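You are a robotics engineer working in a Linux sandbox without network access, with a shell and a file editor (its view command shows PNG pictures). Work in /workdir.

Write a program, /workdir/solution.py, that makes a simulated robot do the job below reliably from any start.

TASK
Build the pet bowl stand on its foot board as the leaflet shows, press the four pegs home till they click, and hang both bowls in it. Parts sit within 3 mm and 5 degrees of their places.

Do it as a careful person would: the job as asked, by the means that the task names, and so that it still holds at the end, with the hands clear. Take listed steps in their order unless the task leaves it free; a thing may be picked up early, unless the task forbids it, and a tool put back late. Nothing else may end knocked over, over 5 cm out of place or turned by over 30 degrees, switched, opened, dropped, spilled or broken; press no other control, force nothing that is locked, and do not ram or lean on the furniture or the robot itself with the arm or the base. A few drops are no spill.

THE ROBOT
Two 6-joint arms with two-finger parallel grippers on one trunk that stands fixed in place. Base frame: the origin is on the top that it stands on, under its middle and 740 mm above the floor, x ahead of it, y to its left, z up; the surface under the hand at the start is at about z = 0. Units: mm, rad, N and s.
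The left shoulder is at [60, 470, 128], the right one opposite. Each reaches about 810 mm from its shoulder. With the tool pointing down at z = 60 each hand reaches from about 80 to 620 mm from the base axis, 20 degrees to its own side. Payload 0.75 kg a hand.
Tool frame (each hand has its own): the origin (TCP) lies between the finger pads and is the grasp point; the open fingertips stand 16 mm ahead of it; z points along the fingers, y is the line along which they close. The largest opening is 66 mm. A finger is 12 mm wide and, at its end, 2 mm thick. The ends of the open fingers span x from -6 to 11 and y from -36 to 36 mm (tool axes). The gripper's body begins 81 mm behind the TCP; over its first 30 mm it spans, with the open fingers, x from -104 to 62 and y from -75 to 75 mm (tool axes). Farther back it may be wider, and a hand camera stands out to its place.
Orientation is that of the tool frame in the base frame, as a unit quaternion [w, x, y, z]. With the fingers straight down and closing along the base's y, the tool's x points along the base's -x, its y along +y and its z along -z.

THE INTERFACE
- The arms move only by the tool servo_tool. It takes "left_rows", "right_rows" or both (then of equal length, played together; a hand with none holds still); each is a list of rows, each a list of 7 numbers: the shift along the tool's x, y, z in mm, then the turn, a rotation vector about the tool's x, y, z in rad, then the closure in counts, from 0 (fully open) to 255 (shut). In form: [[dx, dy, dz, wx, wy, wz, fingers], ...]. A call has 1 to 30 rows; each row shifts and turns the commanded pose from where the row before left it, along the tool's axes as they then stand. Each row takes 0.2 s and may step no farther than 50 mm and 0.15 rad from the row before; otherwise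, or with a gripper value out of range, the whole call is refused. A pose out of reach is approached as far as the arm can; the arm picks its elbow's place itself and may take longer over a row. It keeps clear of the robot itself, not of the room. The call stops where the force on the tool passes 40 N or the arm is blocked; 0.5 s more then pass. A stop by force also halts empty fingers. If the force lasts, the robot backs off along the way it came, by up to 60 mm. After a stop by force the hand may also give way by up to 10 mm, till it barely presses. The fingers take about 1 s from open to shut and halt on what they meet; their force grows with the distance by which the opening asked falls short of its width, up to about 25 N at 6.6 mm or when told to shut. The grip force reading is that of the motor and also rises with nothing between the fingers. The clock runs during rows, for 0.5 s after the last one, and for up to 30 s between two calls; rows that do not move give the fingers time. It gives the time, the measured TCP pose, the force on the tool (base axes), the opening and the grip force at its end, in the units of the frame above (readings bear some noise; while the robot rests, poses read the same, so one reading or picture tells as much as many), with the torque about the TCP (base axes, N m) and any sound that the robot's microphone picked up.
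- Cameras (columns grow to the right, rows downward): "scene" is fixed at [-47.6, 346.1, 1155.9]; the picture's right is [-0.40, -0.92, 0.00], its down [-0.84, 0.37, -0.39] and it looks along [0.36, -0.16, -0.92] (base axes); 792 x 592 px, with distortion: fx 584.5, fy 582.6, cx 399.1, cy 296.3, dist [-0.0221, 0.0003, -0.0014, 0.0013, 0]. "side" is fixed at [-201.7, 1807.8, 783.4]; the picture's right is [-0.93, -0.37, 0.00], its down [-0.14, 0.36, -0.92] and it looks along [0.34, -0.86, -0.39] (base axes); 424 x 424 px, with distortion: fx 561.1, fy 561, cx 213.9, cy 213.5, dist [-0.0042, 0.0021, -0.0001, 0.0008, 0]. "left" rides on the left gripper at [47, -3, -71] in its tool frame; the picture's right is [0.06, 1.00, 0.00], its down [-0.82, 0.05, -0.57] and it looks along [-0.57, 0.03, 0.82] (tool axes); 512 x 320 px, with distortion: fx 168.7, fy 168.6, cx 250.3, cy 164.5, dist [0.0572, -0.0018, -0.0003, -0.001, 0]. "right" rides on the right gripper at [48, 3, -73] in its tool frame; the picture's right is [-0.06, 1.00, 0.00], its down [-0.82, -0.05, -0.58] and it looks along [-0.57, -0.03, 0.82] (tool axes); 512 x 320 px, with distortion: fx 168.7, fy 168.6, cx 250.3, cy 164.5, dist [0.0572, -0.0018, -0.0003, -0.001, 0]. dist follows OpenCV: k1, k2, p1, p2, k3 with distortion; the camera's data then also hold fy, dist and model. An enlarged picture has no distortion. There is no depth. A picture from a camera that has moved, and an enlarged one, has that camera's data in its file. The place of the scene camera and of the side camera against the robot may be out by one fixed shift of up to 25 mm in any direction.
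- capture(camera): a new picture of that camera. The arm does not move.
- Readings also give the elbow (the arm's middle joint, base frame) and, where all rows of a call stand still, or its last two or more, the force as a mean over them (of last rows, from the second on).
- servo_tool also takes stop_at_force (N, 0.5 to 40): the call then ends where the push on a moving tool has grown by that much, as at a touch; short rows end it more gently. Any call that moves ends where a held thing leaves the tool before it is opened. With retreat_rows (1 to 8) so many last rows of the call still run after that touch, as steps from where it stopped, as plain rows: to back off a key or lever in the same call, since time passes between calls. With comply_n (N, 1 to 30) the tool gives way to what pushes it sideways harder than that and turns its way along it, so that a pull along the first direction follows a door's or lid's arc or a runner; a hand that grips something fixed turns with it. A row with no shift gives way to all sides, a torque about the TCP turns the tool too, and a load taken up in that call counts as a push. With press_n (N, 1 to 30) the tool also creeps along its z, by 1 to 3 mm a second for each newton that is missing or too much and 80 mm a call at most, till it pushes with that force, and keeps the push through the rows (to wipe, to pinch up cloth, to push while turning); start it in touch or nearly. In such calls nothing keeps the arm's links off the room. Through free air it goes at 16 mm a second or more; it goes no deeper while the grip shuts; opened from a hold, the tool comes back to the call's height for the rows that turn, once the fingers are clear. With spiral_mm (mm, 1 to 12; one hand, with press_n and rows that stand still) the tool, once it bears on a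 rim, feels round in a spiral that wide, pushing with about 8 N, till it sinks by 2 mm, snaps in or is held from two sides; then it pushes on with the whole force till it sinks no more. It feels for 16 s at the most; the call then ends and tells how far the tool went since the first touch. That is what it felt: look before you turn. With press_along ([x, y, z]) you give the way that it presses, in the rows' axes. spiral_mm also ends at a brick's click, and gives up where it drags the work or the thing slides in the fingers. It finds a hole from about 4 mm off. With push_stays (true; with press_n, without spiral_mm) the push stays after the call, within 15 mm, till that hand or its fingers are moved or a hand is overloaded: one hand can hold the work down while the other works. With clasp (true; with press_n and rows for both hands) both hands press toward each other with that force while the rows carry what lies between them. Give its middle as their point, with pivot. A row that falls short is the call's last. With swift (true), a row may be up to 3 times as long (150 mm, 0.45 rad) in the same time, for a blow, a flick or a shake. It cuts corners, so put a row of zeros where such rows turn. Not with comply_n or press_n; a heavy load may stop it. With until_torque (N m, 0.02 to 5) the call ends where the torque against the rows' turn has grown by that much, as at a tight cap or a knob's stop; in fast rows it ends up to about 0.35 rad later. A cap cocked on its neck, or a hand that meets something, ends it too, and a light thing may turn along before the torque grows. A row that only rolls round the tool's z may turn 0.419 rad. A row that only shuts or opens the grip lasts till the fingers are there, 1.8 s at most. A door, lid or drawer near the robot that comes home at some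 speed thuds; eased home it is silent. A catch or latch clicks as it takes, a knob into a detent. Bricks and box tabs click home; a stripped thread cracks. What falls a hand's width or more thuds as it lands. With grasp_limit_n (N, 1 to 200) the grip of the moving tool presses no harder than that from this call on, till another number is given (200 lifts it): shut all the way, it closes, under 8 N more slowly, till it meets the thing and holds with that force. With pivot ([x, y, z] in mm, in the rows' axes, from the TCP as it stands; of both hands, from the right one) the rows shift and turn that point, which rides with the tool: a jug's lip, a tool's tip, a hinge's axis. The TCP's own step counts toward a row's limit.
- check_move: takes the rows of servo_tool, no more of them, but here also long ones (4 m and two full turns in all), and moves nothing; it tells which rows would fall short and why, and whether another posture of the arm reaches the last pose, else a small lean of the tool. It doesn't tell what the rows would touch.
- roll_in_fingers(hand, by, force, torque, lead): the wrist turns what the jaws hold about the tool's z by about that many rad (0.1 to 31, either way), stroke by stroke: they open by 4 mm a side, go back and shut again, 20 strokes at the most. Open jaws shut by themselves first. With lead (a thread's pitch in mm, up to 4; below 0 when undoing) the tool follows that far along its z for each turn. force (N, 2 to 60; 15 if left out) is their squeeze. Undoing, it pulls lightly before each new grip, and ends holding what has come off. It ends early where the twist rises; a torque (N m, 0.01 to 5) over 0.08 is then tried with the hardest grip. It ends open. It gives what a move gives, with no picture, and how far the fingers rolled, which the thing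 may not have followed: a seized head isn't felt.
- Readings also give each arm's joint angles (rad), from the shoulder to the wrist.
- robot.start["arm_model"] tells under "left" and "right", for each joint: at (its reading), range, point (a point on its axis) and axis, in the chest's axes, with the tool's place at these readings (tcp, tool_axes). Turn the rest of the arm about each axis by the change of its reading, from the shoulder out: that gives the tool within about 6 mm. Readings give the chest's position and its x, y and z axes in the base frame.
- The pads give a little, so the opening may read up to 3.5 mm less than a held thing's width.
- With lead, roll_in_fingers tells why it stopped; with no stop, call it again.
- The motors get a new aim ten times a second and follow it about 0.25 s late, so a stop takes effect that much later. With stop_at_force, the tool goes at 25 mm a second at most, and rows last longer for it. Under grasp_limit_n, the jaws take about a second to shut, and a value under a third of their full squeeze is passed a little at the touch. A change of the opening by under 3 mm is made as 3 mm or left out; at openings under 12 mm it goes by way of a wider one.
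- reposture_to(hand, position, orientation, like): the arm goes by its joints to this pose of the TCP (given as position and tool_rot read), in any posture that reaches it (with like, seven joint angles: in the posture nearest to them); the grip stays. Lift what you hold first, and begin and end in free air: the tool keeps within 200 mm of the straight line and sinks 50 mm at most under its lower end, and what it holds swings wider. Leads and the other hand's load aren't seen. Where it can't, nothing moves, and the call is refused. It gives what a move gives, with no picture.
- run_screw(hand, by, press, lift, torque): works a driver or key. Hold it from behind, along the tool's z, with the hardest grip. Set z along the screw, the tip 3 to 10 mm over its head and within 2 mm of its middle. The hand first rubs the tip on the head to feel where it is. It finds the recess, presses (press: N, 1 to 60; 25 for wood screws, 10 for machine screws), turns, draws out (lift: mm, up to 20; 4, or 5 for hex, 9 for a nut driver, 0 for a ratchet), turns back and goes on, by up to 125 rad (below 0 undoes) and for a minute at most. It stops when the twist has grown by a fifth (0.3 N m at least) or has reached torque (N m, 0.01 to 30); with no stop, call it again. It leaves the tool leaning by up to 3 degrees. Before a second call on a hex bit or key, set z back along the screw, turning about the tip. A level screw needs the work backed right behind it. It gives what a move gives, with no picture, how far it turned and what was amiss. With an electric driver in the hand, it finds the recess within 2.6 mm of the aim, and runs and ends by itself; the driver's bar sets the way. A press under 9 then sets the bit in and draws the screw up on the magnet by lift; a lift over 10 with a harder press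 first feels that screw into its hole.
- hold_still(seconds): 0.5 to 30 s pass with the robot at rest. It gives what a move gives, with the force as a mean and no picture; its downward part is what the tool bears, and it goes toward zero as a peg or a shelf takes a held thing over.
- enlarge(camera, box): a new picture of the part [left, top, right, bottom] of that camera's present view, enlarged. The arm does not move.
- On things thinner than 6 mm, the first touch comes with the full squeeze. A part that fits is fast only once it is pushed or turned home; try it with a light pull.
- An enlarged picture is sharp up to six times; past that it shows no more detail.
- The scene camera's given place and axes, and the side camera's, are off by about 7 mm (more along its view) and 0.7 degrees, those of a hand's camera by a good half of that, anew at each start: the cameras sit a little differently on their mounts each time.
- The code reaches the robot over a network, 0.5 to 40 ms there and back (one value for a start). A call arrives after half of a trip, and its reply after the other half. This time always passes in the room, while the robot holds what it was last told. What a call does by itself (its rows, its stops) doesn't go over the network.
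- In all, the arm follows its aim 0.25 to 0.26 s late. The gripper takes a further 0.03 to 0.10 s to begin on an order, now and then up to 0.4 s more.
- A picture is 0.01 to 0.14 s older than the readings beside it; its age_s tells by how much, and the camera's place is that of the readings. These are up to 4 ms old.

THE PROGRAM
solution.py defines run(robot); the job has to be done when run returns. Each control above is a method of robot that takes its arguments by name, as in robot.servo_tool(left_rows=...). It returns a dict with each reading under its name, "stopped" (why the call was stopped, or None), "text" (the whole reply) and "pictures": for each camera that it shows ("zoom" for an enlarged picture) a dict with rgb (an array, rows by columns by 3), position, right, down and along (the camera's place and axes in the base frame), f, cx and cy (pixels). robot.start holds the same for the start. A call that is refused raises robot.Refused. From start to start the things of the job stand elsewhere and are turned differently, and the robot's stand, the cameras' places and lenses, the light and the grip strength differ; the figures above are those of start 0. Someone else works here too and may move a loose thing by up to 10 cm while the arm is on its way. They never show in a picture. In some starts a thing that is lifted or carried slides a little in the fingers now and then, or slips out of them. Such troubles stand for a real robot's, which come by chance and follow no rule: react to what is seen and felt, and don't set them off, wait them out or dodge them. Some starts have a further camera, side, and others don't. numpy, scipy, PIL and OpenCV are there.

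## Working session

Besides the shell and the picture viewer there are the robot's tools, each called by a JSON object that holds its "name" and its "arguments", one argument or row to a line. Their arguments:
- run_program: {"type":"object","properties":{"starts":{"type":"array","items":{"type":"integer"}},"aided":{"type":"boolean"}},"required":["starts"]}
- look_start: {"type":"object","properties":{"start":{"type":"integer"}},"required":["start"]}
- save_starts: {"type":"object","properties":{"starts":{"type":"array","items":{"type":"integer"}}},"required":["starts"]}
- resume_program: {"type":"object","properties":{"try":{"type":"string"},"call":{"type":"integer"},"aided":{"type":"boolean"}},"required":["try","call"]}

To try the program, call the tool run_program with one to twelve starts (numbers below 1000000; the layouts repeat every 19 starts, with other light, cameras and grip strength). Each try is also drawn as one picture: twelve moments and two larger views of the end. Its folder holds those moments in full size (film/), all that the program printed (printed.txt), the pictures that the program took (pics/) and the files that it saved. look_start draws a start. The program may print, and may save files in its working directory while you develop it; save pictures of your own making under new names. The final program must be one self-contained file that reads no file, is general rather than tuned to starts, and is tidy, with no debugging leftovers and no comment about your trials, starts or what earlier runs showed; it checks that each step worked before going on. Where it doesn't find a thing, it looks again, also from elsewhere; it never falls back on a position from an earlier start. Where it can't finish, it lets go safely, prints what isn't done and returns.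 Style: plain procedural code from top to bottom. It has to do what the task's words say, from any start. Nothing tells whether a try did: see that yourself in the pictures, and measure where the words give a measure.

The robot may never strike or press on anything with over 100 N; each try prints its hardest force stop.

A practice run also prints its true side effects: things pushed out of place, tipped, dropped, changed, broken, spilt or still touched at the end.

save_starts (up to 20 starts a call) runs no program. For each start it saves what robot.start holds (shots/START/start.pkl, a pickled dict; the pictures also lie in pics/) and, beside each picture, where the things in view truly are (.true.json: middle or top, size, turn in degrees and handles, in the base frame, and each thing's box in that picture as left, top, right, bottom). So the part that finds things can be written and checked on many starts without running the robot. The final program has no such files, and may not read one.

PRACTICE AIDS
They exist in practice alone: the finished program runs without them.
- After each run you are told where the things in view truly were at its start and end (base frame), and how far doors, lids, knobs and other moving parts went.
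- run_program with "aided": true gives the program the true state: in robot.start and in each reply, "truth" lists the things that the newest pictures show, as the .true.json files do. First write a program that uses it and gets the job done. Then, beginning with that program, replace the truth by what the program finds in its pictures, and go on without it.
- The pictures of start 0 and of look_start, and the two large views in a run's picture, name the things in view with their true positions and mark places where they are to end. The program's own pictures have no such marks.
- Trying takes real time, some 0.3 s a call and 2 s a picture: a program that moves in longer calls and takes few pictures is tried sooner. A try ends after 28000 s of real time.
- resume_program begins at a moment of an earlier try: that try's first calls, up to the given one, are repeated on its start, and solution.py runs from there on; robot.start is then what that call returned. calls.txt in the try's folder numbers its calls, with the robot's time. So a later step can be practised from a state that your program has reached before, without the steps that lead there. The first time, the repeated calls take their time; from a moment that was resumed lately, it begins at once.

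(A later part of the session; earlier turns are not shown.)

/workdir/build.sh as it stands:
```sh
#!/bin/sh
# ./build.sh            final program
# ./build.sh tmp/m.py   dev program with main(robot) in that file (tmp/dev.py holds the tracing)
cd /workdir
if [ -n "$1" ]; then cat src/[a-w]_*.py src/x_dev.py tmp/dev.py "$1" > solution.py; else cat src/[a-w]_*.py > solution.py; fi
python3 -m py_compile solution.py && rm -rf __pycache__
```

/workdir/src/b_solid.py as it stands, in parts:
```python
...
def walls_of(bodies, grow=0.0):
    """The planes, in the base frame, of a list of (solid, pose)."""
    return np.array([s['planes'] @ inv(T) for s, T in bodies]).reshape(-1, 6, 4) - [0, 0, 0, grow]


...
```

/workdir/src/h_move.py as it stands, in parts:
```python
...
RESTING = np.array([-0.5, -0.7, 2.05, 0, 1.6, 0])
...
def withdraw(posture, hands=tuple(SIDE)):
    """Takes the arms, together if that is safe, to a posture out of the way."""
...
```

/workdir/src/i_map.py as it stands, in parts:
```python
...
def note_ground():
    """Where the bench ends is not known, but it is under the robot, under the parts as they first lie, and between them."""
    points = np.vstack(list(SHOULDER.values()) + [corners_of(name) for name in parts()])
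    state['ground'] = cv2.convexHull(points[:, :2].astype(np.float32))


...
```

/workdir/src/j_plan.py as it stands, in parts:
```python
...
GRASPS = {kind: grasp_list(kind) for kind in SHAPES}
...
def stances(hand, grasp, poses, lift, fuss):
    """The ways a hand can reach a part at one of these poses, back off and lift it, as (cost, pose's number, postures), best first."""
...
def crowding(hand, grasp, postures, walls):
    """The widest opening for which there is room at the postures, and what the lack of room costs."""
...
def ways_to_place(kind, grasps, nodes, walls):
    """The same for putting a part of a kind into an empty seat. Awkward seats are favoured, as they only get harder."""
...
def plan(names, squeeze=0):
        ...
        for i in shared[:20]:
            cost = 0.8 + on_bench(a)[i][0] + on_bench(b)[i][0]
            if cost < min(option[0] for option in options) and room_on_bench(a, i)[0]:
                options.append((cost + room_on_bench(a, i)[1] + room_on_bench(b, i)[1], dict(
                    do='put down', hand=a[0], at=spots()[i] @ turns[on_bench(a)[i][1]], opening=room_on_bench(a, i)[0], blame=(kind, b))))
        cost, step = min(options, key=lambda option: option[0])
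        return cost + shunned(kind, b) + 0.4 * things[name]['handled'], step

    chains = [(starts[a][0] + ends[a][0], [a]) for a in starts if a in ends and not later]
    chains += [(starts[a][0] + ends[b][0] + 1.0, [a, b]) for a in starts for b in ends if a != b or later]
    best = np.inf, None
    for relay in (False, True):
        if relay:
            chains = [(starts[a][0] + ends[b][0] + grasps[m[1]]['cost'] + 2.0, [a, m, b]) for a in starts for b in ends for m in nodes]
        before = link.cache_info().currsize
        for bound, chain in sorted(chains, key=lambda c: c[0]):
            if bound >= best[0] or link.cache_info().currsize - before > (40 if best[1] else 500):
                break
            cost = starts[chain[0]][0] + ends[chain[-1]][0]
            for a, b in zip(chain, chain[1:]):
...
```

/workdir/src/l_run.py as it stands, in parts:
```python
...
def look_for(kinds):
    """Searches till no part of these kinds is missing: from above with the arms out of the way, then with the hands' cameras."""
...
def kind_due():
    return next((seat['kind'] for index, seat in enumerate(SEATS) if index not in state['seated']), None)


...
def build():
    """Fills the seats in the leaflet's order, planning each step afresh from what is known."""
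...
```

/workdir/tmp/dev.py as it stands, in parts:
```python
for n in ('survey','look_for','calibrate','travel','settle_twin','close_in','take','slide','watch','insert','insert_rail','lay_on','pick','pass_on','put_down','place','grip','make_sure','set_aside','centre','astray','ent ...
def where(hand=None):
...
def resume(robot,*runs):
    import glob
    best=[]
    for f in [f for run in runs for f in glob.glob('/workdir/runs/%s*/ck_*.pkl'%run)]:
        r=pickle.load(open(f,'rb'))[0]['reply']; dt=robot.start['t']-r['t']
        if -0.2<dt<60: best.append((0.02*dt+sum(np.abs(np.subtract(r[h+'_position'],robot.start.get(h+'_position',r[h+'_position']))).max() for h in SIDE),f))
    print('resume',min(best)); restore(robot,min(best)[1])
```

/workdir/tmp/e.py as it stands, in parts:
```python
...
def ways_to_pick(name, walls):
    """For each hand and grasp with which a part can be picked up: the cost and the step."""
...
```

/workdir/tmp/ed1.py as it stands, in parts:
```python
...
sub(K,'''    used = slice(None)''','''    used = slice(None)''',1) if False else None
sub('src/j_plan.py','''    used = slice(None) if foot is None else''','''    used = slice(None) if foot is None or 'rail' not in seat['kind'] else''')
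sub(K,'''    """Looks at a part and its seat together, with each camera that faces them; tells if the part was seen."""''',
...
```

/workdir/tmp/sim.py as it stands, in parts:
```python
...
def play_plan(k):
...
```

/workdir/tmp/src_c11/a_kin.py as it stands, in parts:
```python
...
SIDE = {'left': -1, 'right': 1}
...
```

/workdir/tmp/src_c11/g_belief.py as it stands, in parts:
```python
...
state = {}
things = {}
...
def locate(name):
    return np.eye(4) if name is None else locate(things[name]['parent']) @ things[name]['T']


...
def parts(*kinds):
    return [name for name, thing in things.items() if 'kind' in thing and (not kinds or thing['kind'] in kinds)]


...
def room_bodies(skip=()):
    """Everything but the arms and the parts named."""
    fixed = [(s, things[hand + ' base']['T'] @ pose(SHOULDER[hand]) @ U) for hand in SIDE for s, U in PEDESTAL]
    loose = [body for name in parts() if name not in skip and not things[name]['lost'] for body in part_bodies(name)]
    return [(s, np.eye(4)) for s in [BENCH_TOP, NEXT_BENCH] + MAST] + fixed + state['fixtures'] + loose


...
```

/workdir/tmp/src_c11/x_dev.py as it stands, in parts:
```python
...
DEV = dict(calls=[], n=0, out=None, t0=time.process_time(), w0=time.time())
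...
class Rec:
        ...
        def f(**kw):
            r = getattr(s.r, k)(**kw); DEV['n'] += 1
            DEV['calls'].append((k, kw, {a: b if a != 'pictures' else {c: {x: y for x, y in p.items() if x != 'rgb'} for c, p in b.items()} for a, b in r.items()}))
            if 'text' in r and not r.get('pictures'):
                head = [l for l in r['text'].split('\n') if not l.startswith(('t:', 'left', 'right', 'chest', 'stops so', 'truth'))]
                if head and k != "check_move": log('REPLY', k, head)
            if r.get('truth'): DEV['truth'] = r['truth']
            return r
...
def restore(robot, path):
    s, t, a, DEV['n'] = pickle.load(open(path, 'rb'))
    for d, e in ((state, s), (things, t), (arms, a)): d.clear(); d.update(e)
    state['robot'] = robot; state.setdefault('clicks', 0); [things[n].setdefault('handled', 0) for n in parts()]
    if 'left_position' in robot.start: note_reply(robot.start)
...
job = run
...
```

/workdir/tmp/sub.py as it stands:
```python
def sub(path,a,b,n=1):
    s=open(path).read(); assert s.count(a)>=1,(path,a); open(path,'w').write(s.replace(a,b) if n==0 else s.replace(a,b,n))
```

```bash
cd /workdir; export OMP_NUM_THREADS=1; cat > tmp/t.py <<'E'
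import sys; sys.argv=sys.argv[:1]
exec(open('tmp/sim.py').read())
_p=plan; N=[0]
def plan(names,sq=0):
    s=_p(names,sq)
    if 'long' in names[0]:
        N[0]+=1; print(names,[locate(n)[:3,3].round() for n in names],s and (s['do'],s['hand'],s['chain'],round(s['cost'],2),s.get('at',np.eye(4))[:3].round(1).tolist()))
        if N[0]>8: 
            print(state['ground'].reshape(-1,2).round().tolist(), locate('board')[:3].round(2)); print([(n,locate(n)[:2,3].round().tolist()) for n in parts()]); raise SystemExit
    return s
play_plan(2)
E
python3 tmp/t.py
```

```text
['long rail 1', 'long rail 2'] [array([424.,  18.,  14.]), array([505.,  55.,  14.])] ('pick', 'left', [('left', 1)], np.float64(0.38), [[1.0, 0.0, 0.0, 0.0], [0.0, 1.0, 0.0, 0.0], [0.0, 0.0, 1.0, 0.0]])
['long rail 1'] [array([340., 135., 201.])] ('place', 'left', [('left', 152)], np.float64(0.3), [[1.0, 0.0, 0.0, 0.0], [0.0, 1.0, 0.0, 0.0], [0.0, 0.0, 1.0, 0.0]])
['long rail 2'] [array([505.,  55.,  14.])] ('pick', 'left', [('left', 6), ('left', 4)], np.float64(2.99), [[1.0, 0.0, 0.0, 0.0], [0.0, 1.0, 0.0, 0.0], [0.0, 0.0, 1.0, 0.0]])
['long rail 2'] [array([306., 135., 201.])] ('put down', 'left', [('left', 152), ('left', 4)], np.float64(2.85), [[-0.0, 1.0, 0.0, 464.2], [-1.0, -0.0, 0.0, 32.9], [0.0, 0.0, 1.0, 14.0]])
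['long rail 2'] [array([464.,  33.,  14.])] ('pick', 'left', [('left', 1), ('left', 4)], np.float64(3.31), [[1.0, 0.0, 0.0, 0.0], [0.0, 1.0, 0.0, 0.0], [0.0, 0.0, 1.0, 0.0]])
['long rail 2'] [array([340., 135., 201.])] ('put down', 'left', [('left', 152), ('left', 4)], np.float64(3.23), [[-0.0, 1.0, 0.0, 464.2], [-1.0, -0.0, 0.0, 32.9], [0.0, 0.0, 1.0, 14.0]])
['long rail 2'] [array([464.,  33.,  14.])] ('pick', 'left', [('left', 1), ('left', 4)], np.float64(3.71), [[1.0, 0.0, 0.0, 0.0], [0.0, 1.0, 0.0, 0.0], [0.0, 0.0, 1.0, 0.0]])
['long rail 2'] [array([340., 135., 201.])] ('put down', 'left', [('left', 152), ('left', 4)], np.float64(3.63), [[-0.0, 1.0, 0.0, 464.2], [-1.0, -0.0, 0.0, 32.9], [0.0, 0.0, 1.0, 14.0]])
['long rail 2'] [array([464.,  33.,  14.])] ('pick', 'left', [('left', 1), ('left', 4)], np.float64(4.11), [[1.0, 0.0, 0.0, 0.0], [0.0, 1.0, 0.0, 0.0], [0.0, 0.0, 1.0, 0.0]])
[[628.0, -342.0], [546.0, 475.0], [307.0, 603.0], [60.0, 470.0], [60.0, -470.0], [371.0, -454.0], [401.0, -447.0], [495.0, -421.0], [617.0, -350.0]] [[ -0.03   1.     0.   287.  ]
 [ -1.    -0.03   0.    66.  ]
 [  0.     0.     1.    12.  ]]
[('board', [287.0, 66.0]), ('leg 1', [226.0, 213.0]), ('leg 2', [348.0, -81.0]), ('leg 3', [216.0, -77.0]), ('leg 4', [358.0, 209.0]), ('long rail 1', [221.0, 68.0]), ('end rail 1', [285.0, 549.0]), ('long rail 2', [464.0, 33.0]), ('end rail 2', [123.0, 313.0]), ('cross rail', [584.0, -296.0]), ('top', [379.0, 384.0]), ('bowl 1', [268.0, -216.0]), ('bowl 2', [437.0, -222.0]), ('peg 1', [421.0, 230.0]), ('peg 2', [490.0, 230.0]), ('peg 3', [540.0, 222.0])]
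```

```bash
cd /workdir; export OMP_NUM_THREADS=1; cat > tmp/t.py <<'E'
import sys; sys.argv=sys.argv[:1]
exec(open('tmp/sim.py').read())
_p=plan; N=[0]
def plan(names,sq=0):
    if 'long' in names[0]:
        N[0]+=1
        if N[0]==5:
            n=names[0]; W=walls_of(room_bodies([n])); w=ways_to_pick(n,W); print({k:round(v[0],2) for k,v in w.items()})
            g=GRASPS['long rail'][4]; st=stances('left',g,[locate(n)],50,.4); print(st and (st[0][0],st[0][2],crowding('left',g,st[0][2],W)))
            e=ways_to_place('long rail',GRASPS['long rail'],list(itertools.product(SIDE,range(152))),W); print({k:round(v[0],2) for k,v in e.items()})
            raise SystemExit
    return _p(names,sq)
play_plan(2)
E
python3 tmp/t.py
```

```text
{('left', 1): np.float64(0.08), ('left', 3): np.float64(0.24), ('left', 4): np.float64(1.63), ('left', 6): np.float64(0.11), ('left', 8): np.float64(0.47), ('left', 39): np.float64(0.5), ('left', 41): np.float64(0.24), ('left', 45): np.float64(0.36), ('left', 76): np.float64(1.02), ('left', 77): np.float64(0.58), ('left', 79): np.float64(0.74), ('left', 80): np.float64(0.89), ('left', 82): np.float64(0.59), ('left', 84): np.float64(1.32), ('left', 117): np.float64(0.87), ('left', 121): np.float64(2.0), ('right', 7): np.float64(0.8), ('right', 40): np.float64(1.01), ('right', 42): np.float64(0.74), ('right', 44): np.float64(1.13), ('right', 46): np.float64(0.36), ('right', 116): np.float64(0.76), ('right', 120): np.float64(0.7), ('right', 122): np.float64(0.94)}
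(np.float64(1.6265195181602454), [array([ 0.8 ,  0.97,  0.69, -0.  ,  1.49,  2.32]), array([0.8 , 0.99, 0.43, 0.  , 1.72, 2.32]), array([0.8 , 0.97, 0.52, 0.  , 1.65, 2.32])], (42, 0.0))
{('left', 0): np.float64(0.24), ('left', 2): np.float64(0.36), ('left', 4): np.float64(0.32), ('left', 5): np.float64(0.3), ('left', 7): np.float64(0.91), ('left', 38): np.float64(0.09), ('left', 40): np.float64(0.35), ('left', 43): np.float64(0.0), ('left', 44): np.float64(0.3), ('left', 46): np.float64(1.11), ('left', 76): np.float64(1.98), ('left', 78): np.float64(0.88), ('left', 81): np.float64(0.8), ('left', 83): np.float64(1.41), ('left', 114): np.float64(0.58), ('left', 115): np.float64(1.45), ('left', 116): np.float64(0.83), ('left', 118): np.float64(1.42), ('left', 119): np.float64(0.5), ('left', 120): np.float64(0.8), ('left', 121): np.float64(1.56), ('left', 122): np.float64(1.86), ('right', 1): np.float64(0.82), ('right', 3): np.float64(1.11), ('right', 6): np.float64(0.69), ('right', 41): np.float64(0.91), ('right', 45): np.float64(1.99), ('right', 77): np.float64(0.8), ('right', 79): np.float64(1.86), ('right', 82): np.float64(0.9), ('right', 84): np.float64(1.48), ('right', 117): np.float64(2.53)}
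```

```bash
cd /workdir; export OMP_NUM_THREADS=1; cat > tmp/e.py <<'E'
from sub import sub
sub('src/j_plan.py',"""    chains = [(starts[a][0] + ends[a][0], [a]) for a in starts if a in ends and not later]
    chains += [(starts[a][0] + ends[b][0] + 1.0, [a, b]) for a in starts for b in ends if a != b or later]
    best = np.inf, None
""","""    best = min([(starts[a][0] + ends[a][0], [a]) for a in starts if a in ends and not later], default=(np.inf, None))
    chains = [(starts[a][0] + ends[b][0] + 1.0, [a, b]) for a in starts for b in ends if a != b or later]
""")
E
PYTHONPATH=tmp python3 tmp/e.py; (timeout 200 python3 tmp/sim.py 2 4 | cut -c1-420) & timeout 200 python3 tmp/sim.py 13 1 | cut -c1-420; wait
for r in 191 194 195 200 201; do echo == $r; grep -E "STEP|enter" runs/032_start$r/dbg.txt | grep -vE "^ *[0-9] " | awk '{printf "%s:%s%s%s ", $1,$4,$5,$6} END {print ""}' | cut -c1-1500; done
```

```text
13 |le R0 pass >L0 |le R0 pass >L0 |le R0 put |le L0 pass >R0 |le R23 put |le L0 pass >R0 |lo R20 >R20 |lo R35 put |lo R20 >R20 |en L0 >L0 |en L20 put |en R0 >R0 |cr R20 >R20 |to L12 >L12 |pe L38 >L42 |pe R38 >R42 |pe L20 put |pe L38 >L42 |bo R31 >R31 |bo R31 >R31 24s
1 |le R0 pass >L0 |le R0 pass >L0 |le R40 >R50 |le R0 pass >L35 |lo L20 >L20 |lo R20 put |lo R0 >R0 |en L0 >L0 |en L35 put |en R0 >R0 |cr R0 >R0 |to L12 >L12 |pe L20 >L20 |pe L38 >L42 |pe L15 put |pe L38 >L42 |bo R31 >R31 |bo R31 >R31 21s
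2 |le R0 pass >L0 |le R0 pass >L0 |le R0 pass >L20 |le R20 pass >L35 |lo L20 >L20 |lo L20 put |lo L0 >L0 |en L0 >L0 |en L12 >L12 |cr R20 >R20 |to L0 >L0 |pe L38 >L42 |pe L0 put |pe L38 >L42 |pe L20 put |pe L38 >L42 |bo R31 >R31 |bo R31 >R31 31s
4 |le R0 pass >L0 |le R0 pass >L0 |le R0 put |le L0 pass >R0 |le R40 pass pass >R0 |lo L20 >L20 |lo R35 put |lo R20 >R20 |en L0 >L0 |en L20 put |en R35 >R35 |cr R20 >R20 |to L12 >L12 |pe R38 >R42 |pe R0 put |pe R38 >R42 |pe L20 put |pe L38 >L42 |bo R31 >R31 |bo R31 >R31 30s
== 191
11:.board. 11:.holder. 11:.crossrail 11:.endrail 11:.endrail 11:.top. 11:.leg. 12:.leg. 13:.longrail 14:.longrail 15:.leg. 16:.leg. 17:.bowl. 17:.bowl. 17:.peg. 17:.peg. 17:.peg. 17:.peg. 52:pickrightleg 66:pickrightleg 80:passright[('right', 98:placeleft3 129:pickrightleg 140:passright[('right', 155:placeleft4 187:pickrightleg 210:.leg. 211:.leg. 212:pickrightleg 227:passright[('right', 242:placeleft2 312:pickrightleg 331:.leg. 332:pickrightleg 342:passright[('right', 359:placeleft1 400:pickleftlong 410:placeleft6 471:pickrightlong 482:putdownright 490:pickrightlong 499:placeright5 554:pickleftend 565:placeleft8 610:pickleftend 621:putdownleft 630:pickrightend 643:placeright7 722:pickrightcross 733:placeright9 783:picklefttop 794:placeleft10 828:pickleftpeg 839:placeleft13 902:pickrightpeg 913:putdownright 922:pickrightpeg 932:placeright12 1080:pickleftpeg 1094:putdownleft 1103:pickleftpeg 1113:placeleft14 1164:pickleftpeg 1174:putdownleft 1183:pickrightpeg 1194:placeright11 1243:pickrightbowl 1255:placeright15 1302:pickrightbowl 1311:placeright16 
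== 194
14:.board. 14:.holder. 14:.endrail 14:.crossrail 14:.longrail 15:.top. 15:.endrail 15:.longrail 16:.leg. 17:.leg. 18:.leg. 19:.leg. 20:.bowl. 20:.bowl. 20:.peg. 20:.peg. 20:.peg. 20:.peg. 59:pickrightleg 70:passright[('right', 88:placeleft4 129:pickrightleg 140:passright[('right', 154:placeleft3 190:pickrightleg 203:passright[('right', 217:placeleft2 272:pickrightleg 286:pickrightleg 300:pickrightleg 314:pickrightleg 328:pickrightleg 342:pickrightleg 361:pickrightleg 
== 195
13:.board. 13:.holder. 13:.longrail 14:.longrail 15:.endrail 15:.top. 15:.leg. 16:.leg. 17:.crossrail 17:.leg. 18:.endrail 18:.leg. 19:.bowl. 19:.bowl. 19:.peg. 19:.peg. 19:.peg. 19:.peg. 54:pickrightpeg 64:putdownright 72:pickrightleg 84:.leg. 85:pickrightleg 97:passright[('right', 111:placeleft4 165:pickrightleg 180:pickrightleg 194:pickrightleg 215:.leg. 216:pickrightleg 217:pickrightleg 217:pickrightleg 
== 200
10:.board. 10:.holder. 10:.endrail 10:.endrail 10:.crossrail 10:.leg. 11:.longrail 12:.leg. 13:.top. 13:.longrail 14:.leg. 15:.leg. 16:.bowl. 16:.bowl. 16:.peg. 16:.peg. 16:.peg. 16:.peg. 66:pickrightleg 76:passright[('right', 90:placeleft4 123:pickrightleg 134:passright[('right', 148:placeleft3 179:pickrightleg 190:passright[('right', 203:placeleft2 267:pickrightleg 278:passright[('right', 295:placeleft1 333:pickleftlong 347:placeleft6 407:pickleftlong 420:putdownleft 428:pickleftlong 438:placeleft5 539:pickleftend 550:placeleft8 596:pickleftend 607:putdownleft 615:pickrightend 626:placeright7 664:pickrightcross 675:putdownright 685:pickleftcross 696:placeleft9 764:picklefttop 775:placeleft10 836:picklefttop 850:placeleft10 905:picklefttop 917:placeleft10 951:pickrightpeg 962:putdownright 971:pickrightpeg 981:placeright11 1039:pickleftpeg 1050:putdownleft 1058:pickleftpeg 1067:placeleft14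 1122:pickleftpeg 1134:putdownleft 1142:pickleftpeg 1153:placeleft13 1218:pickleftpeg 1228:putdownleft 1236:pickleftpeg 1246:placeleft12 1315:pickrightbowl 1325:placeright16 1349:pickrightbowl 1359:placeright15 
== 201
10:.board. 10:.holder. 10:.crossrail 10:.endrail 10:.leg. 11:.endrail 11:.leg. 12:.longrail 13:.top. 13:.longrail 14:.leg. 15:.leg. 16:.bowl. 16:.bowl. 16:.peg. 16:.peg. 16:.peg. 16:.peg. 58:pickrightlong 68:putdownright 76:pickrightleg 86:passright[('right', 100:placeleft4 134:pickrightleg 145:passright[('right', 149:passright[('right', 162:placeleft3 197:pickrightleg 208:passright[('right', 222:placeleft1 253:pickrightleg 264:passright[('right', 278:placeleft2 335:pickrightlong 347:placeright6 395:pickleftlong 406:placeleft5 481:pickleftend 492:placeleft7 581:pickleftend 591:placeleft8 632:pickrightcross 643:placeright9 701:picklefttop 711:placeleft10 762:pickrighttop 778:placeright10 814:picklefttop 825:placeleft10 884:pickrighttop 899:placeright10 920:pickleftpeg 931:placeleft14 982:pickleftpeg 993:placeleft11 1052:pickrightpeg 1063:putdownright 1071:pickrightpeg 1082:placeright12 1125:pickrightpeg 1136:.peg. 1136:pickrightpeg 1148:putdownright 1156:pickrightpeg 1166:placeright13 1219:pickrightbowl 1229:placeright16 1288:pickrightbowl 1298:placeright15 
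```

```bash
cd /workdir; cat > tmp/e.py <<'E'
from sub import sub
sub('tmp/dev.py',"    print('resume',min(best)); restore(robot,min(best)[1])","""    f=min(best)[1]; print('resume',f[14:]); restore(robot,f)
    if 'ground' not in state:
        restore(robot,min(glob.glob(os.path.dirname(f)+'/ck_*.pkl'),key=lambda f:int(f.split('_')[-1][:-4]))); note_ground(); g=state['ground']; restore(robot,f); state['ground']=g""")
sub('tmp/dev.py',"'centre','astray','enter')","'centre','astray','enter','hover','see_held')")
E
PYTHONPATH=tmp python3 tmp/e.py; cat > tmp/m.py <<'E'
def main(robot):
    if robot.start['t'] < 1: return job(robot)
    resume(robot, '032'); state['mishaps'].clear(); DEV['cap'] = 2
    DEV['until'] = {'leg': 'long rail', 'top': 'bowl', 'peg': 'bowl'}.get(kind_due())
    if DEV['n'] == 1080:
        things[state['seated'].pop(12)]['lost'] = True; look_for(['peg'])
    build(); withdraw(RESTING)
E
./build.sh tmp/m.py; head -3 runs/032_start191/calls.txt
```

```text
1 0.8 s reposture_to
2 7.3 s servo_tool
3 8.4 s servo_tool
```

{"name": "resume_program", "arguments": {
  "try": "032_start194",
  "call": 272
}}

```text
start 194: the program ran to its end; ended at 411 s after 80 calls; force stops 0; side effects: none; picture: runs/034_start194/film.png
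truly, at the start (base frame, mm): foot board middle [283.0, -15.0, 12.0], turned 91.0 degrees; stand leg middle [210.0, -451.0, 15.0], turned 179.0 degrees; stand leg middle [302.0, -460.0, 15.0], turned -168.0 degrees; stand leg middle [362.0, -436.0, 15.0], turned -159.0 degrees; stand leg middle [447.0, -461.0, 15.0], turned -136.0 degrees; long rail middle [434.0, -14.0, 14.0], turned -80.0 degrees; end rail middle [265.0, 493.0, 14.0], turned -93.0 degrees; long rail middle [501.0, 19.0, 14.0], turned -87.0 degrees; end rail middle [490.0, 487.0, 14.0], turned 158.0 degrees; narrow cross rail middle [625.0, -447.0, 10.0], turned 0.0 degrees; two-hole stand top middle [397.0, 295.0, 7.0], turned -2.0 degrees; steel pet bowl middle [274.0, -275.0, 20.0], turned -92.0 degrees; steel pet bowl middle [455.0, -271.0, 20.0], turned -95.0 degrees; dark peg middle [555.0, 165.0, 7.0], turned 16.0 degrees; dark peg middle [440.0, -178.0, 7.0], turned 133.0 degrees; dark peg middle [579.0, -319.0, 7.0], turned -42.0 degrees
truly, at the end (base frame, mm): foot board middle [283.0, -15.0, 12.0], turned 91.0 degrees; stand leg middle [352.0, -158.0, 61.0], turned 91.0 degrees; stand leg middle [346.0, 132.0, 61.0], turned -179.0 degrees; stand leg middle [220.0, -161.0, 61.0], turned 1.0 degrees; stand leg middle [214.0, 129.0, 61.0], turned -88.0 degrees; long rail middle [434.0, -14.0, 14.0], turned -80.0 degrees; end rail middle [265.0, 493.0, 14.0], turned -93.0 degrees; long rail middle [501.0, 19.0, 14.0], turned -87.0 degrees; end rail middle [490.0, 487.0, 14.0], turned 158.0 degrees; narrow cross rail middle [625.0, -447.0, 10.0], turned 0.0 degrees; two-hole stand top middle [397.0, 295.0, 7.0], turned -2.0 degrees; steel pet bowl middle [274.0, -275.0, 20.0],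 turned -92.0 degrees; steel pet bowl middle [455.0, -271.0, 20.0], turned -95.0 degrees; dark peg middle [555.0, 165.0, 7.0], turned 16.0 degrees; dark peg middle [440.0, -178.0, 7.0], turned 133.0 degrees; dark peg middle [579.0, -319.0, 7.0], turned -42.0 degrees
resume 032_start194/ck_272.pkl
seated 4 cpu 11 wall 396
```

{"name": "resume_program", "arguments": {
  "try": "032_start201",
  "call": 701
}}

```text
start 201: the program ran to its end; ended at 1082 s after 381 calls; force stops 0; side effects: none; picture: runs/035_start201/film.png
truly, at the start (base frame, mm): foot board middle [250.0, 32.0, 12.0], turned 174.0 degrees; stand leg middle [240.0, -459.0, 15.0], turned -157.0 degrees; stand leg middle [309.0, -452.0, 15.0], turned -161.0 degrees; stand leg middle [379.0, -444.0, 15.0], turned -174.0 degrees; stand leg middle [438.0, -458.0, 15.0], turned -172.0 degrees; long rail middle [456.0, 18.0, 14.0], turned -91.0 degrees; end rail middle [316.0, 434.0, 14.0], turned 173.0 degrees; long rail middle [501.0, 58.0, 14.0], turned -87.0 degrees; end rail middle [276.0, 513.0, 14.0], turned -16.0 degrees; narrow cross rail middle [564.0, -444.0, 10.0], turned -150.0 degrees; two-hole stand top middle [401.0, 297.0, 7.0], turned -1.0 degrees; steel pet bowl middle [194.0, -257.0, 20.0], turned 113.0 degrees; steel pet bowl middle [461.0, -269.0, 20.0], turned -85.0 degrees; dark peg middle [553.0, 77.0, 25.0], turned -89.0 degrees; dark peg middle [557.0, 165.0, 7.0], turned -3.0 degrees; dark peg middle [591.0, -258.0, 7.0], turned 127.0 degrees
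truly, at the end (base frame, mm): foot board middle [250.0, 32.0, 12.0], turned 174.0 degrees; stand leg middle [388.0, -49.0, 61.0], turned 84.0 degrees; stand leg middle [99.0, -19.0, 61.0], turned -6.0 degrees; stand leg middle [113.0, 112.0, 61.0], turned -96.0 degrees; stand leg middle [401.0, 83.0, 61.0], turned 174.0 degrees; long rail middle [244.0, -34.0, 100.0], turned -6.0 degrees; end rail middle [106.0, 46.0, 100.0], turned -96.0 degrees; long rail middle [257.0, 98.0, 100.0], turned 174.0 degrees; end rail middle [395.0, 17.0, 100.0], turned 84.0 degrees; narrow cross rail middle [251.0, 32.0, 104.0], turned -96.0 degrees; two-hole stand top middle [251.0, 32.0, 121.0], turned -6.0 degrees; steel pet bowl middle [194.0, -257.0, 20.0], turned 113.0 degrees; steel pet bowl middle [461.0, -269.0, 20.0], turned -85.0 degrees; dark peg middle [401.0, 83.0, 119.0], turned -34.0 degrees; dark peg middle [99.0, -19.0, 119.0], turned 66.0 degrees; dark peg middle [113.0, 112.0, 119.0], turned -89.0 degrees
resume 032_start201/ck_701.pkl
seated 14 cpu 36 wall 1448
```

{"name": "resume_program", "arguments": {
  "try": "032_start191",
  "call": 1080
}}

```text
start 191: the program ran to its end; ended at 1372 s after 242 calls; force stops 4, the hardest at 48 N; side effects: none; picture: runs/036_start191/film.png
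truly, at the start (base frame, mm): foot board middle [204.0, -27.0, 12.0], turned 96.0 degrees; stand leg middle [295.0, -280.0, 15.0], turned -171.0 degrees; stand leg middle [297.0, -448.0, 15.0], turned 168.0 degrees; stand leg middle [367.0, -396.0, 15.0], turned -177.0 degrees; stand leg middle [430.0, -364.0, 15.0], turned -172.0 degrees; long rail middle [459.0, -28.0, 14.0], turned -93.0 degrees; end rail middle [171.0, 365.0, 14.0], turned -106.0 degrees; long rail middle [416.0, -5.0, 14.0], turned -87.0 degrees; end rail middle [397.0, 425.0, 14.0], turned 0.0 degrees; narrow cross rail middle [580.0, -448.0, 10.0], turned -178.0 degrees; two-hole stand top middle [395.0, 300.0, 7.0], turned 0.0 degrees; steel pet bowl middle [124.0, -301.0, 20.0], turned -8.0 degrees; steel pet bowl middle [527.0, -297.0, 20.0], turned -90.0 degrees; dark peg middle [517.0, 123.0, 25.0], turned -75.0 degrees; dark peg middle [614.0, 285.0, 7.0], turned -11.0 degrees; dark peg middle [343.0, 17.0, 7.0], turned 112.0 degrees
truly, at the end (base frame, mm): foot board middle [205.0, -26.0, 12.0], turned 96.0 degrees; stand leg middle [287.0, -163.0, 61.0], turned 96.0 degrees; stand leg middle [254.0, 126.0, 61.0], turned -174.0 degrees; stand leg middle [123.0, 110.0, 61.0], turned -84.0 degrees; stand leg middle [156.0, -178.0, 61.0], turned 7.0 degrees; long rail middle [270.0, -18.0, 100.0], turned 97.0 degrees; end rail middle [221.0, -170.0, 100.0], turned 7.0 degrees; long rail middle [139.0, -34.0, 100.0], turned -83.0 degrees; end rail middle [188.0, 118.0, 100.0], turned -173.0 degrees; narrow cross rail middle [205.0, -26.0, 104.0], turned 7.0 degrees; two-hole stand top middle [205.0, -26.0, 121.0], turned 97.0 degrees; steel pet bowl middle [124.0, -301.0, 20.0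], turned -8.0 degrees; steel pet bowl middle [527.0, -297.0, 20.0], turned -90.0 degrees; dark peg middle [254.0, 126.0, 119.0], turned 51.0 degrees; dark peg middle [123.0, 111.0, 119.0], turned -37.0 degrees; dark peg middle [287.0, -162.0, 119.0], turned -152.0 degrees
resume 032_start191/ck_1080.pkl
seated 14 cpu 33 wall 1642
```

```bash
cd /workdir; cat tmp/lg.sh; tmp/lg.sh 034_start194 | cut -c1-170 | head -40; echo; tmp/lg.sh 035_start201 701 800 | cut -c1-200
```

```text
#!/bin/bash
# tmp/lg.sh run [from to [more]]
awk -v a=${2:-0} -v b=${3:-99999} '$1>=a && $1<=b' runs/$1/dbg.txt | grep -E "STEP|REPLY|dip|bear|feel|turned|lined| out |letgo|inspect|press|-> [a-z]|NO PLAN|LOST|Error|survey|${4:-XXX}" | sed -e "s/np.float64//; s/'//g; s/  */ /g" | cut -c1-150
272 312 STEP pick right leg 1 50.05371343948098 [(right, 63), (left, 58), (right, 0)] 3.9 cpu 1
283 330 STEP put down right 57.0 [(right, 68), (left, 59), (right, 34)] 2.4 cpu 1
287 340 dip 2.6 
287 340 letgo
291 344 STEP pick left leg 1 58 [(left, 59), (right, 34)] 1.8 cpu 0
302 362 STEP pass left [(left, 68), (right, 34)] 1.5 cpu 0
316 386 STEP place right 1 57.0 [(right, 68)] -0.0 cpu 0
334 401 lined 0.0 tilt 0 [[1.0 -0.5 19.0]] [-0. -0.5 0. ]
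335 402 dip 6.7 [[-0.7 0.4 13.0]] [ 0.3 -0. 0.1] F [1.4, 3.3, 4.2]
337 402 out [0] 0 [[-0.7 0.4 13.4]] [ 0.3 -0.2 0.1]
340 404 out [0] 0 [[-0.5 -0.1 4.1]] [ 0.1 -0.3 -0.1]
343 405 out [0] 0 [[0.4 -0.1 -0.3]] [-0.1 -0.8 -0.1]
343 405 letgo [[0.4 -0.1 -0.3]] [-0.1 -0.8 -0.1] F [2.2, 4.3, 9.1]
349 410 inspect True [[0.1 -0.1 0.0]] [-0.1 -0.3 -0. ] sd [0.2 0.2 0.2 0.2 0.2 0.5]

701 693 STEP pick left top 55.5 [(left, 0)] 0.0 cpu 0
712 710 STEP place left 10 53.4 [(left, 14)] 0.0 cpu 0
730 727 lined 0.0 tilt 1 [[-0.2 0.3 3.5] [0.3 0.3 3.3] [-0.2 -0.6 2.8] [0.3 -0.6 2.6]] [-0.1 0.1 -0.2]
731 728 dip 2.3 [[-0.7 0.8 0.3] [-0.1 0.8 -0.7] [-0.7 -0.4 0.6] [-0.1 -0.4 -0.4]] [-0.4 -0. -0.2] F [-5.1, 10.5, -5.1]
731 728 letgo [[-0.7 0.8 0.3] [-0.1 0.8 -0.7] [-0.7 -0.4 0.6] [-0.1 -0.4 -0.4]] [-0.4 -0. -0.2] F [-5.1, 10.5, -5.1]
737 732 inspect True [[-0.9 1.4 -0.0] [-0.6 1.4 0.1] [-0.9 0.6 -0.4] [-0.6 0.6 -0.2]] [ 0.1 0.1 -0.2] sd [0.2 0.3 0.3 0.2 0.1 0.1]
758 750 centre left top 10 -> left cpu 1.5
761 750 inspect True [[-0.7 0.7 0.7] [-0.8 0.7 0.6] [-0.7 0.7 0.3] [-0.8 0.7 0.1]] [-0.1 0.1 0. ] sd [0.2 0.3 0.3 0.2 0.1 0.1]
761 750 STEP pick left peg 1 46 [(left, 2)] 0.3 cpu 0
774 768 STEP place left 11 44.6 [(left, 13)] -0.1 cpu 0
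791 781 lined 0 tilt 20 [[-0.2 -0.1 33.0]] [-0.2 -0.2 -0.4]
792 783 dip 7.5 [[-0.5 -0.4 25.0]] [-1. -0.7 -0.4] F [-1.0, 2.5, 1.3]
794 783 out [0] 0 [[-0.6 -0.3 25.2]] [-0.8 -0.7 -0.4]
797 784 out [0] 0 [[-0.5 -0.3 19.8]] [ 0. 0.1 -0.3]
800 786 out [0] 0 [[0.7 0.9 13.5]] [ 0.6 -1.2 0. ]
```

```bash
cd /workdir; tmp/lg.sh 035_start201 737 761 'settle|obs left  top|slide' | cut -c1-170 | tail -22; echo; grep -E "REPLY|STEP|-> [a-z]|enter|see_held.*False|inspect" runs/036_start191/dbg.txt | sed 's/  */ /g' | cut -c1-130 | head -50; grep -cE "see_held.*False" runs/035*/dbg.txt
```

```text
737 732 inspect True [[-0.9 1.4 -0.0] [-0.6 1.4 0.1] [-0.9 0.6 -0.4] [-0.6 0.6 -0.2]] [ 0.1 0.1 -0.2] sd [0.2 0.3 0.3 0.2 0.1 0.1]
739 734 obs left top True 0.99 [-0.2 0.1 -0.1 -0. 0.1 0.1] prior [0.5 0.6 0.5 0.2 0.2 0.2]
741 737 slide left . -> None 
742 739 slide left . 0.1 -> None 
743 739 obs left top True 0.98 [ 0.3 -0.2 0. -0.1 0. -0. ] prior [0.4 0.4 0.4 0.2 0.1 0.1]
744 740 settle True 1 [ 0.5 5.9 1.5 -0.2 -0.1 -0.2] -> [ 0.1 0.2 1.5 -0.5 -0.3 -0.6]
745 740 obs left top True 0.84 [ 0.3 -0.8 0.6 -0. -0.2 -0.5] prior [0.8 0.8 0.3 0.1 0.1 0.3]
748 742 settle True 2 [ 0.3 1.7 1.5 -0.6 -0.2 -0.8] -> [ 0.4 0.4 1.3 -0.6 -0.2 -0.9]
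749 742 obs left top True 0.83 [ 0.1 -0.6 0.4 -0.1 -0.1 -0.2] prior [0.8 0.8 0.2 0.1 0.1 0.3]
753 745 settle False 3 [ 0.5 1.3 1.2 -0.7 -0.2 -0.9] -> [ 0.9 0.5 1.6 -0.8 -0.2 -1.1]
754 745 obs left top True 0.81 [ 0.1 -0.8 0.2 -0.1 -0.1 -0. ] prior [0.8 0.8 0.2 0.1 0.1 0.3]
756 747 slide left . 0.1 -> None 
757 749 slide left . 0.2 -> None 
758 750 centre left top 10 -> left cpu 1.5
760 750 obs left top True 0.98 [ 0.3 -0.1 -0.7 -0.1 0.2 0.2] prior [0.9 1. 0.9 0.3 0.3 0.3]
761 750 inspect True [[-0.7 0.7 0.7] [-0.8 0.7 0.6] [-0.7 0.7 0.3] [-0.8 0.7 0.1]] [-0.1 0.1 0. ] sd [0.2 0.3 0.3 0.2 0.1 0.1]
761 750 STEP pick left peg 1 46 [(left, 2)] 0.3 cpu 0

1088 1105 enter . peg . . -> peg 4 
1088 1105 STEP pick right peg 4 46 [('right', 4)] 1.3 cpu 1
1099 1126 STEP place right 12 45.4 [('right', 13)] 0.9 cpu 0
1138 1154 inspect True [[0.2 -0.7 12.1]] [ 0.5 2.1 -0. ] sd [0.5 0.5 0.4 1.1 1.5 2. ]
1147 1167 REPLY servo_tool ['heard: snap']
1149 1172 STEP pick left peg 3 36 [('left', 7), ('right', 4)] 2.8 cpu 2
1160 1189 STEP put down left 44.6 [('left', 13), ('left', 4)] 2.1 cpu 3
1169 1204 STEP pick left peg 3 46 [('left', 4)] 1.3 cpu 1
1178 1218 STEP place left 14 44.6 [('left', 13)] 1.0 cpu 0
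1225 1256 inspect True [[0.3 -0.6 12.1]] [ 0.3 1.6 -0.2] sd [0.6 0.7 0.6 1.3 1.1 2. ]
1234 1267 REPLY servo_tool ['heard: snap']
1236 1272 STEP pick left peg 2 46 [('left', 12), ('right', 4)] 3.5 cpu 2
1247 1289 STEP put down left 44.6 [('left', 13), ('right', 4)] 2.6 cpu 2
1256 1302 STEP pick right peg 2 46 [('right', 4)] 1.4 cpu 1
1267 1319 STEP place right 11 44.4 [('right', 13)] 0.9 cpu 0
1311 1353 inspect True [[1.1 -0.1 11.6]] [ 1.7 -0.9 0.1] sd [0.7 0.7 0.4 0.8 1.2 2. ]
1320 1366 REPLY servo_tool ['heard: snap']
0
```

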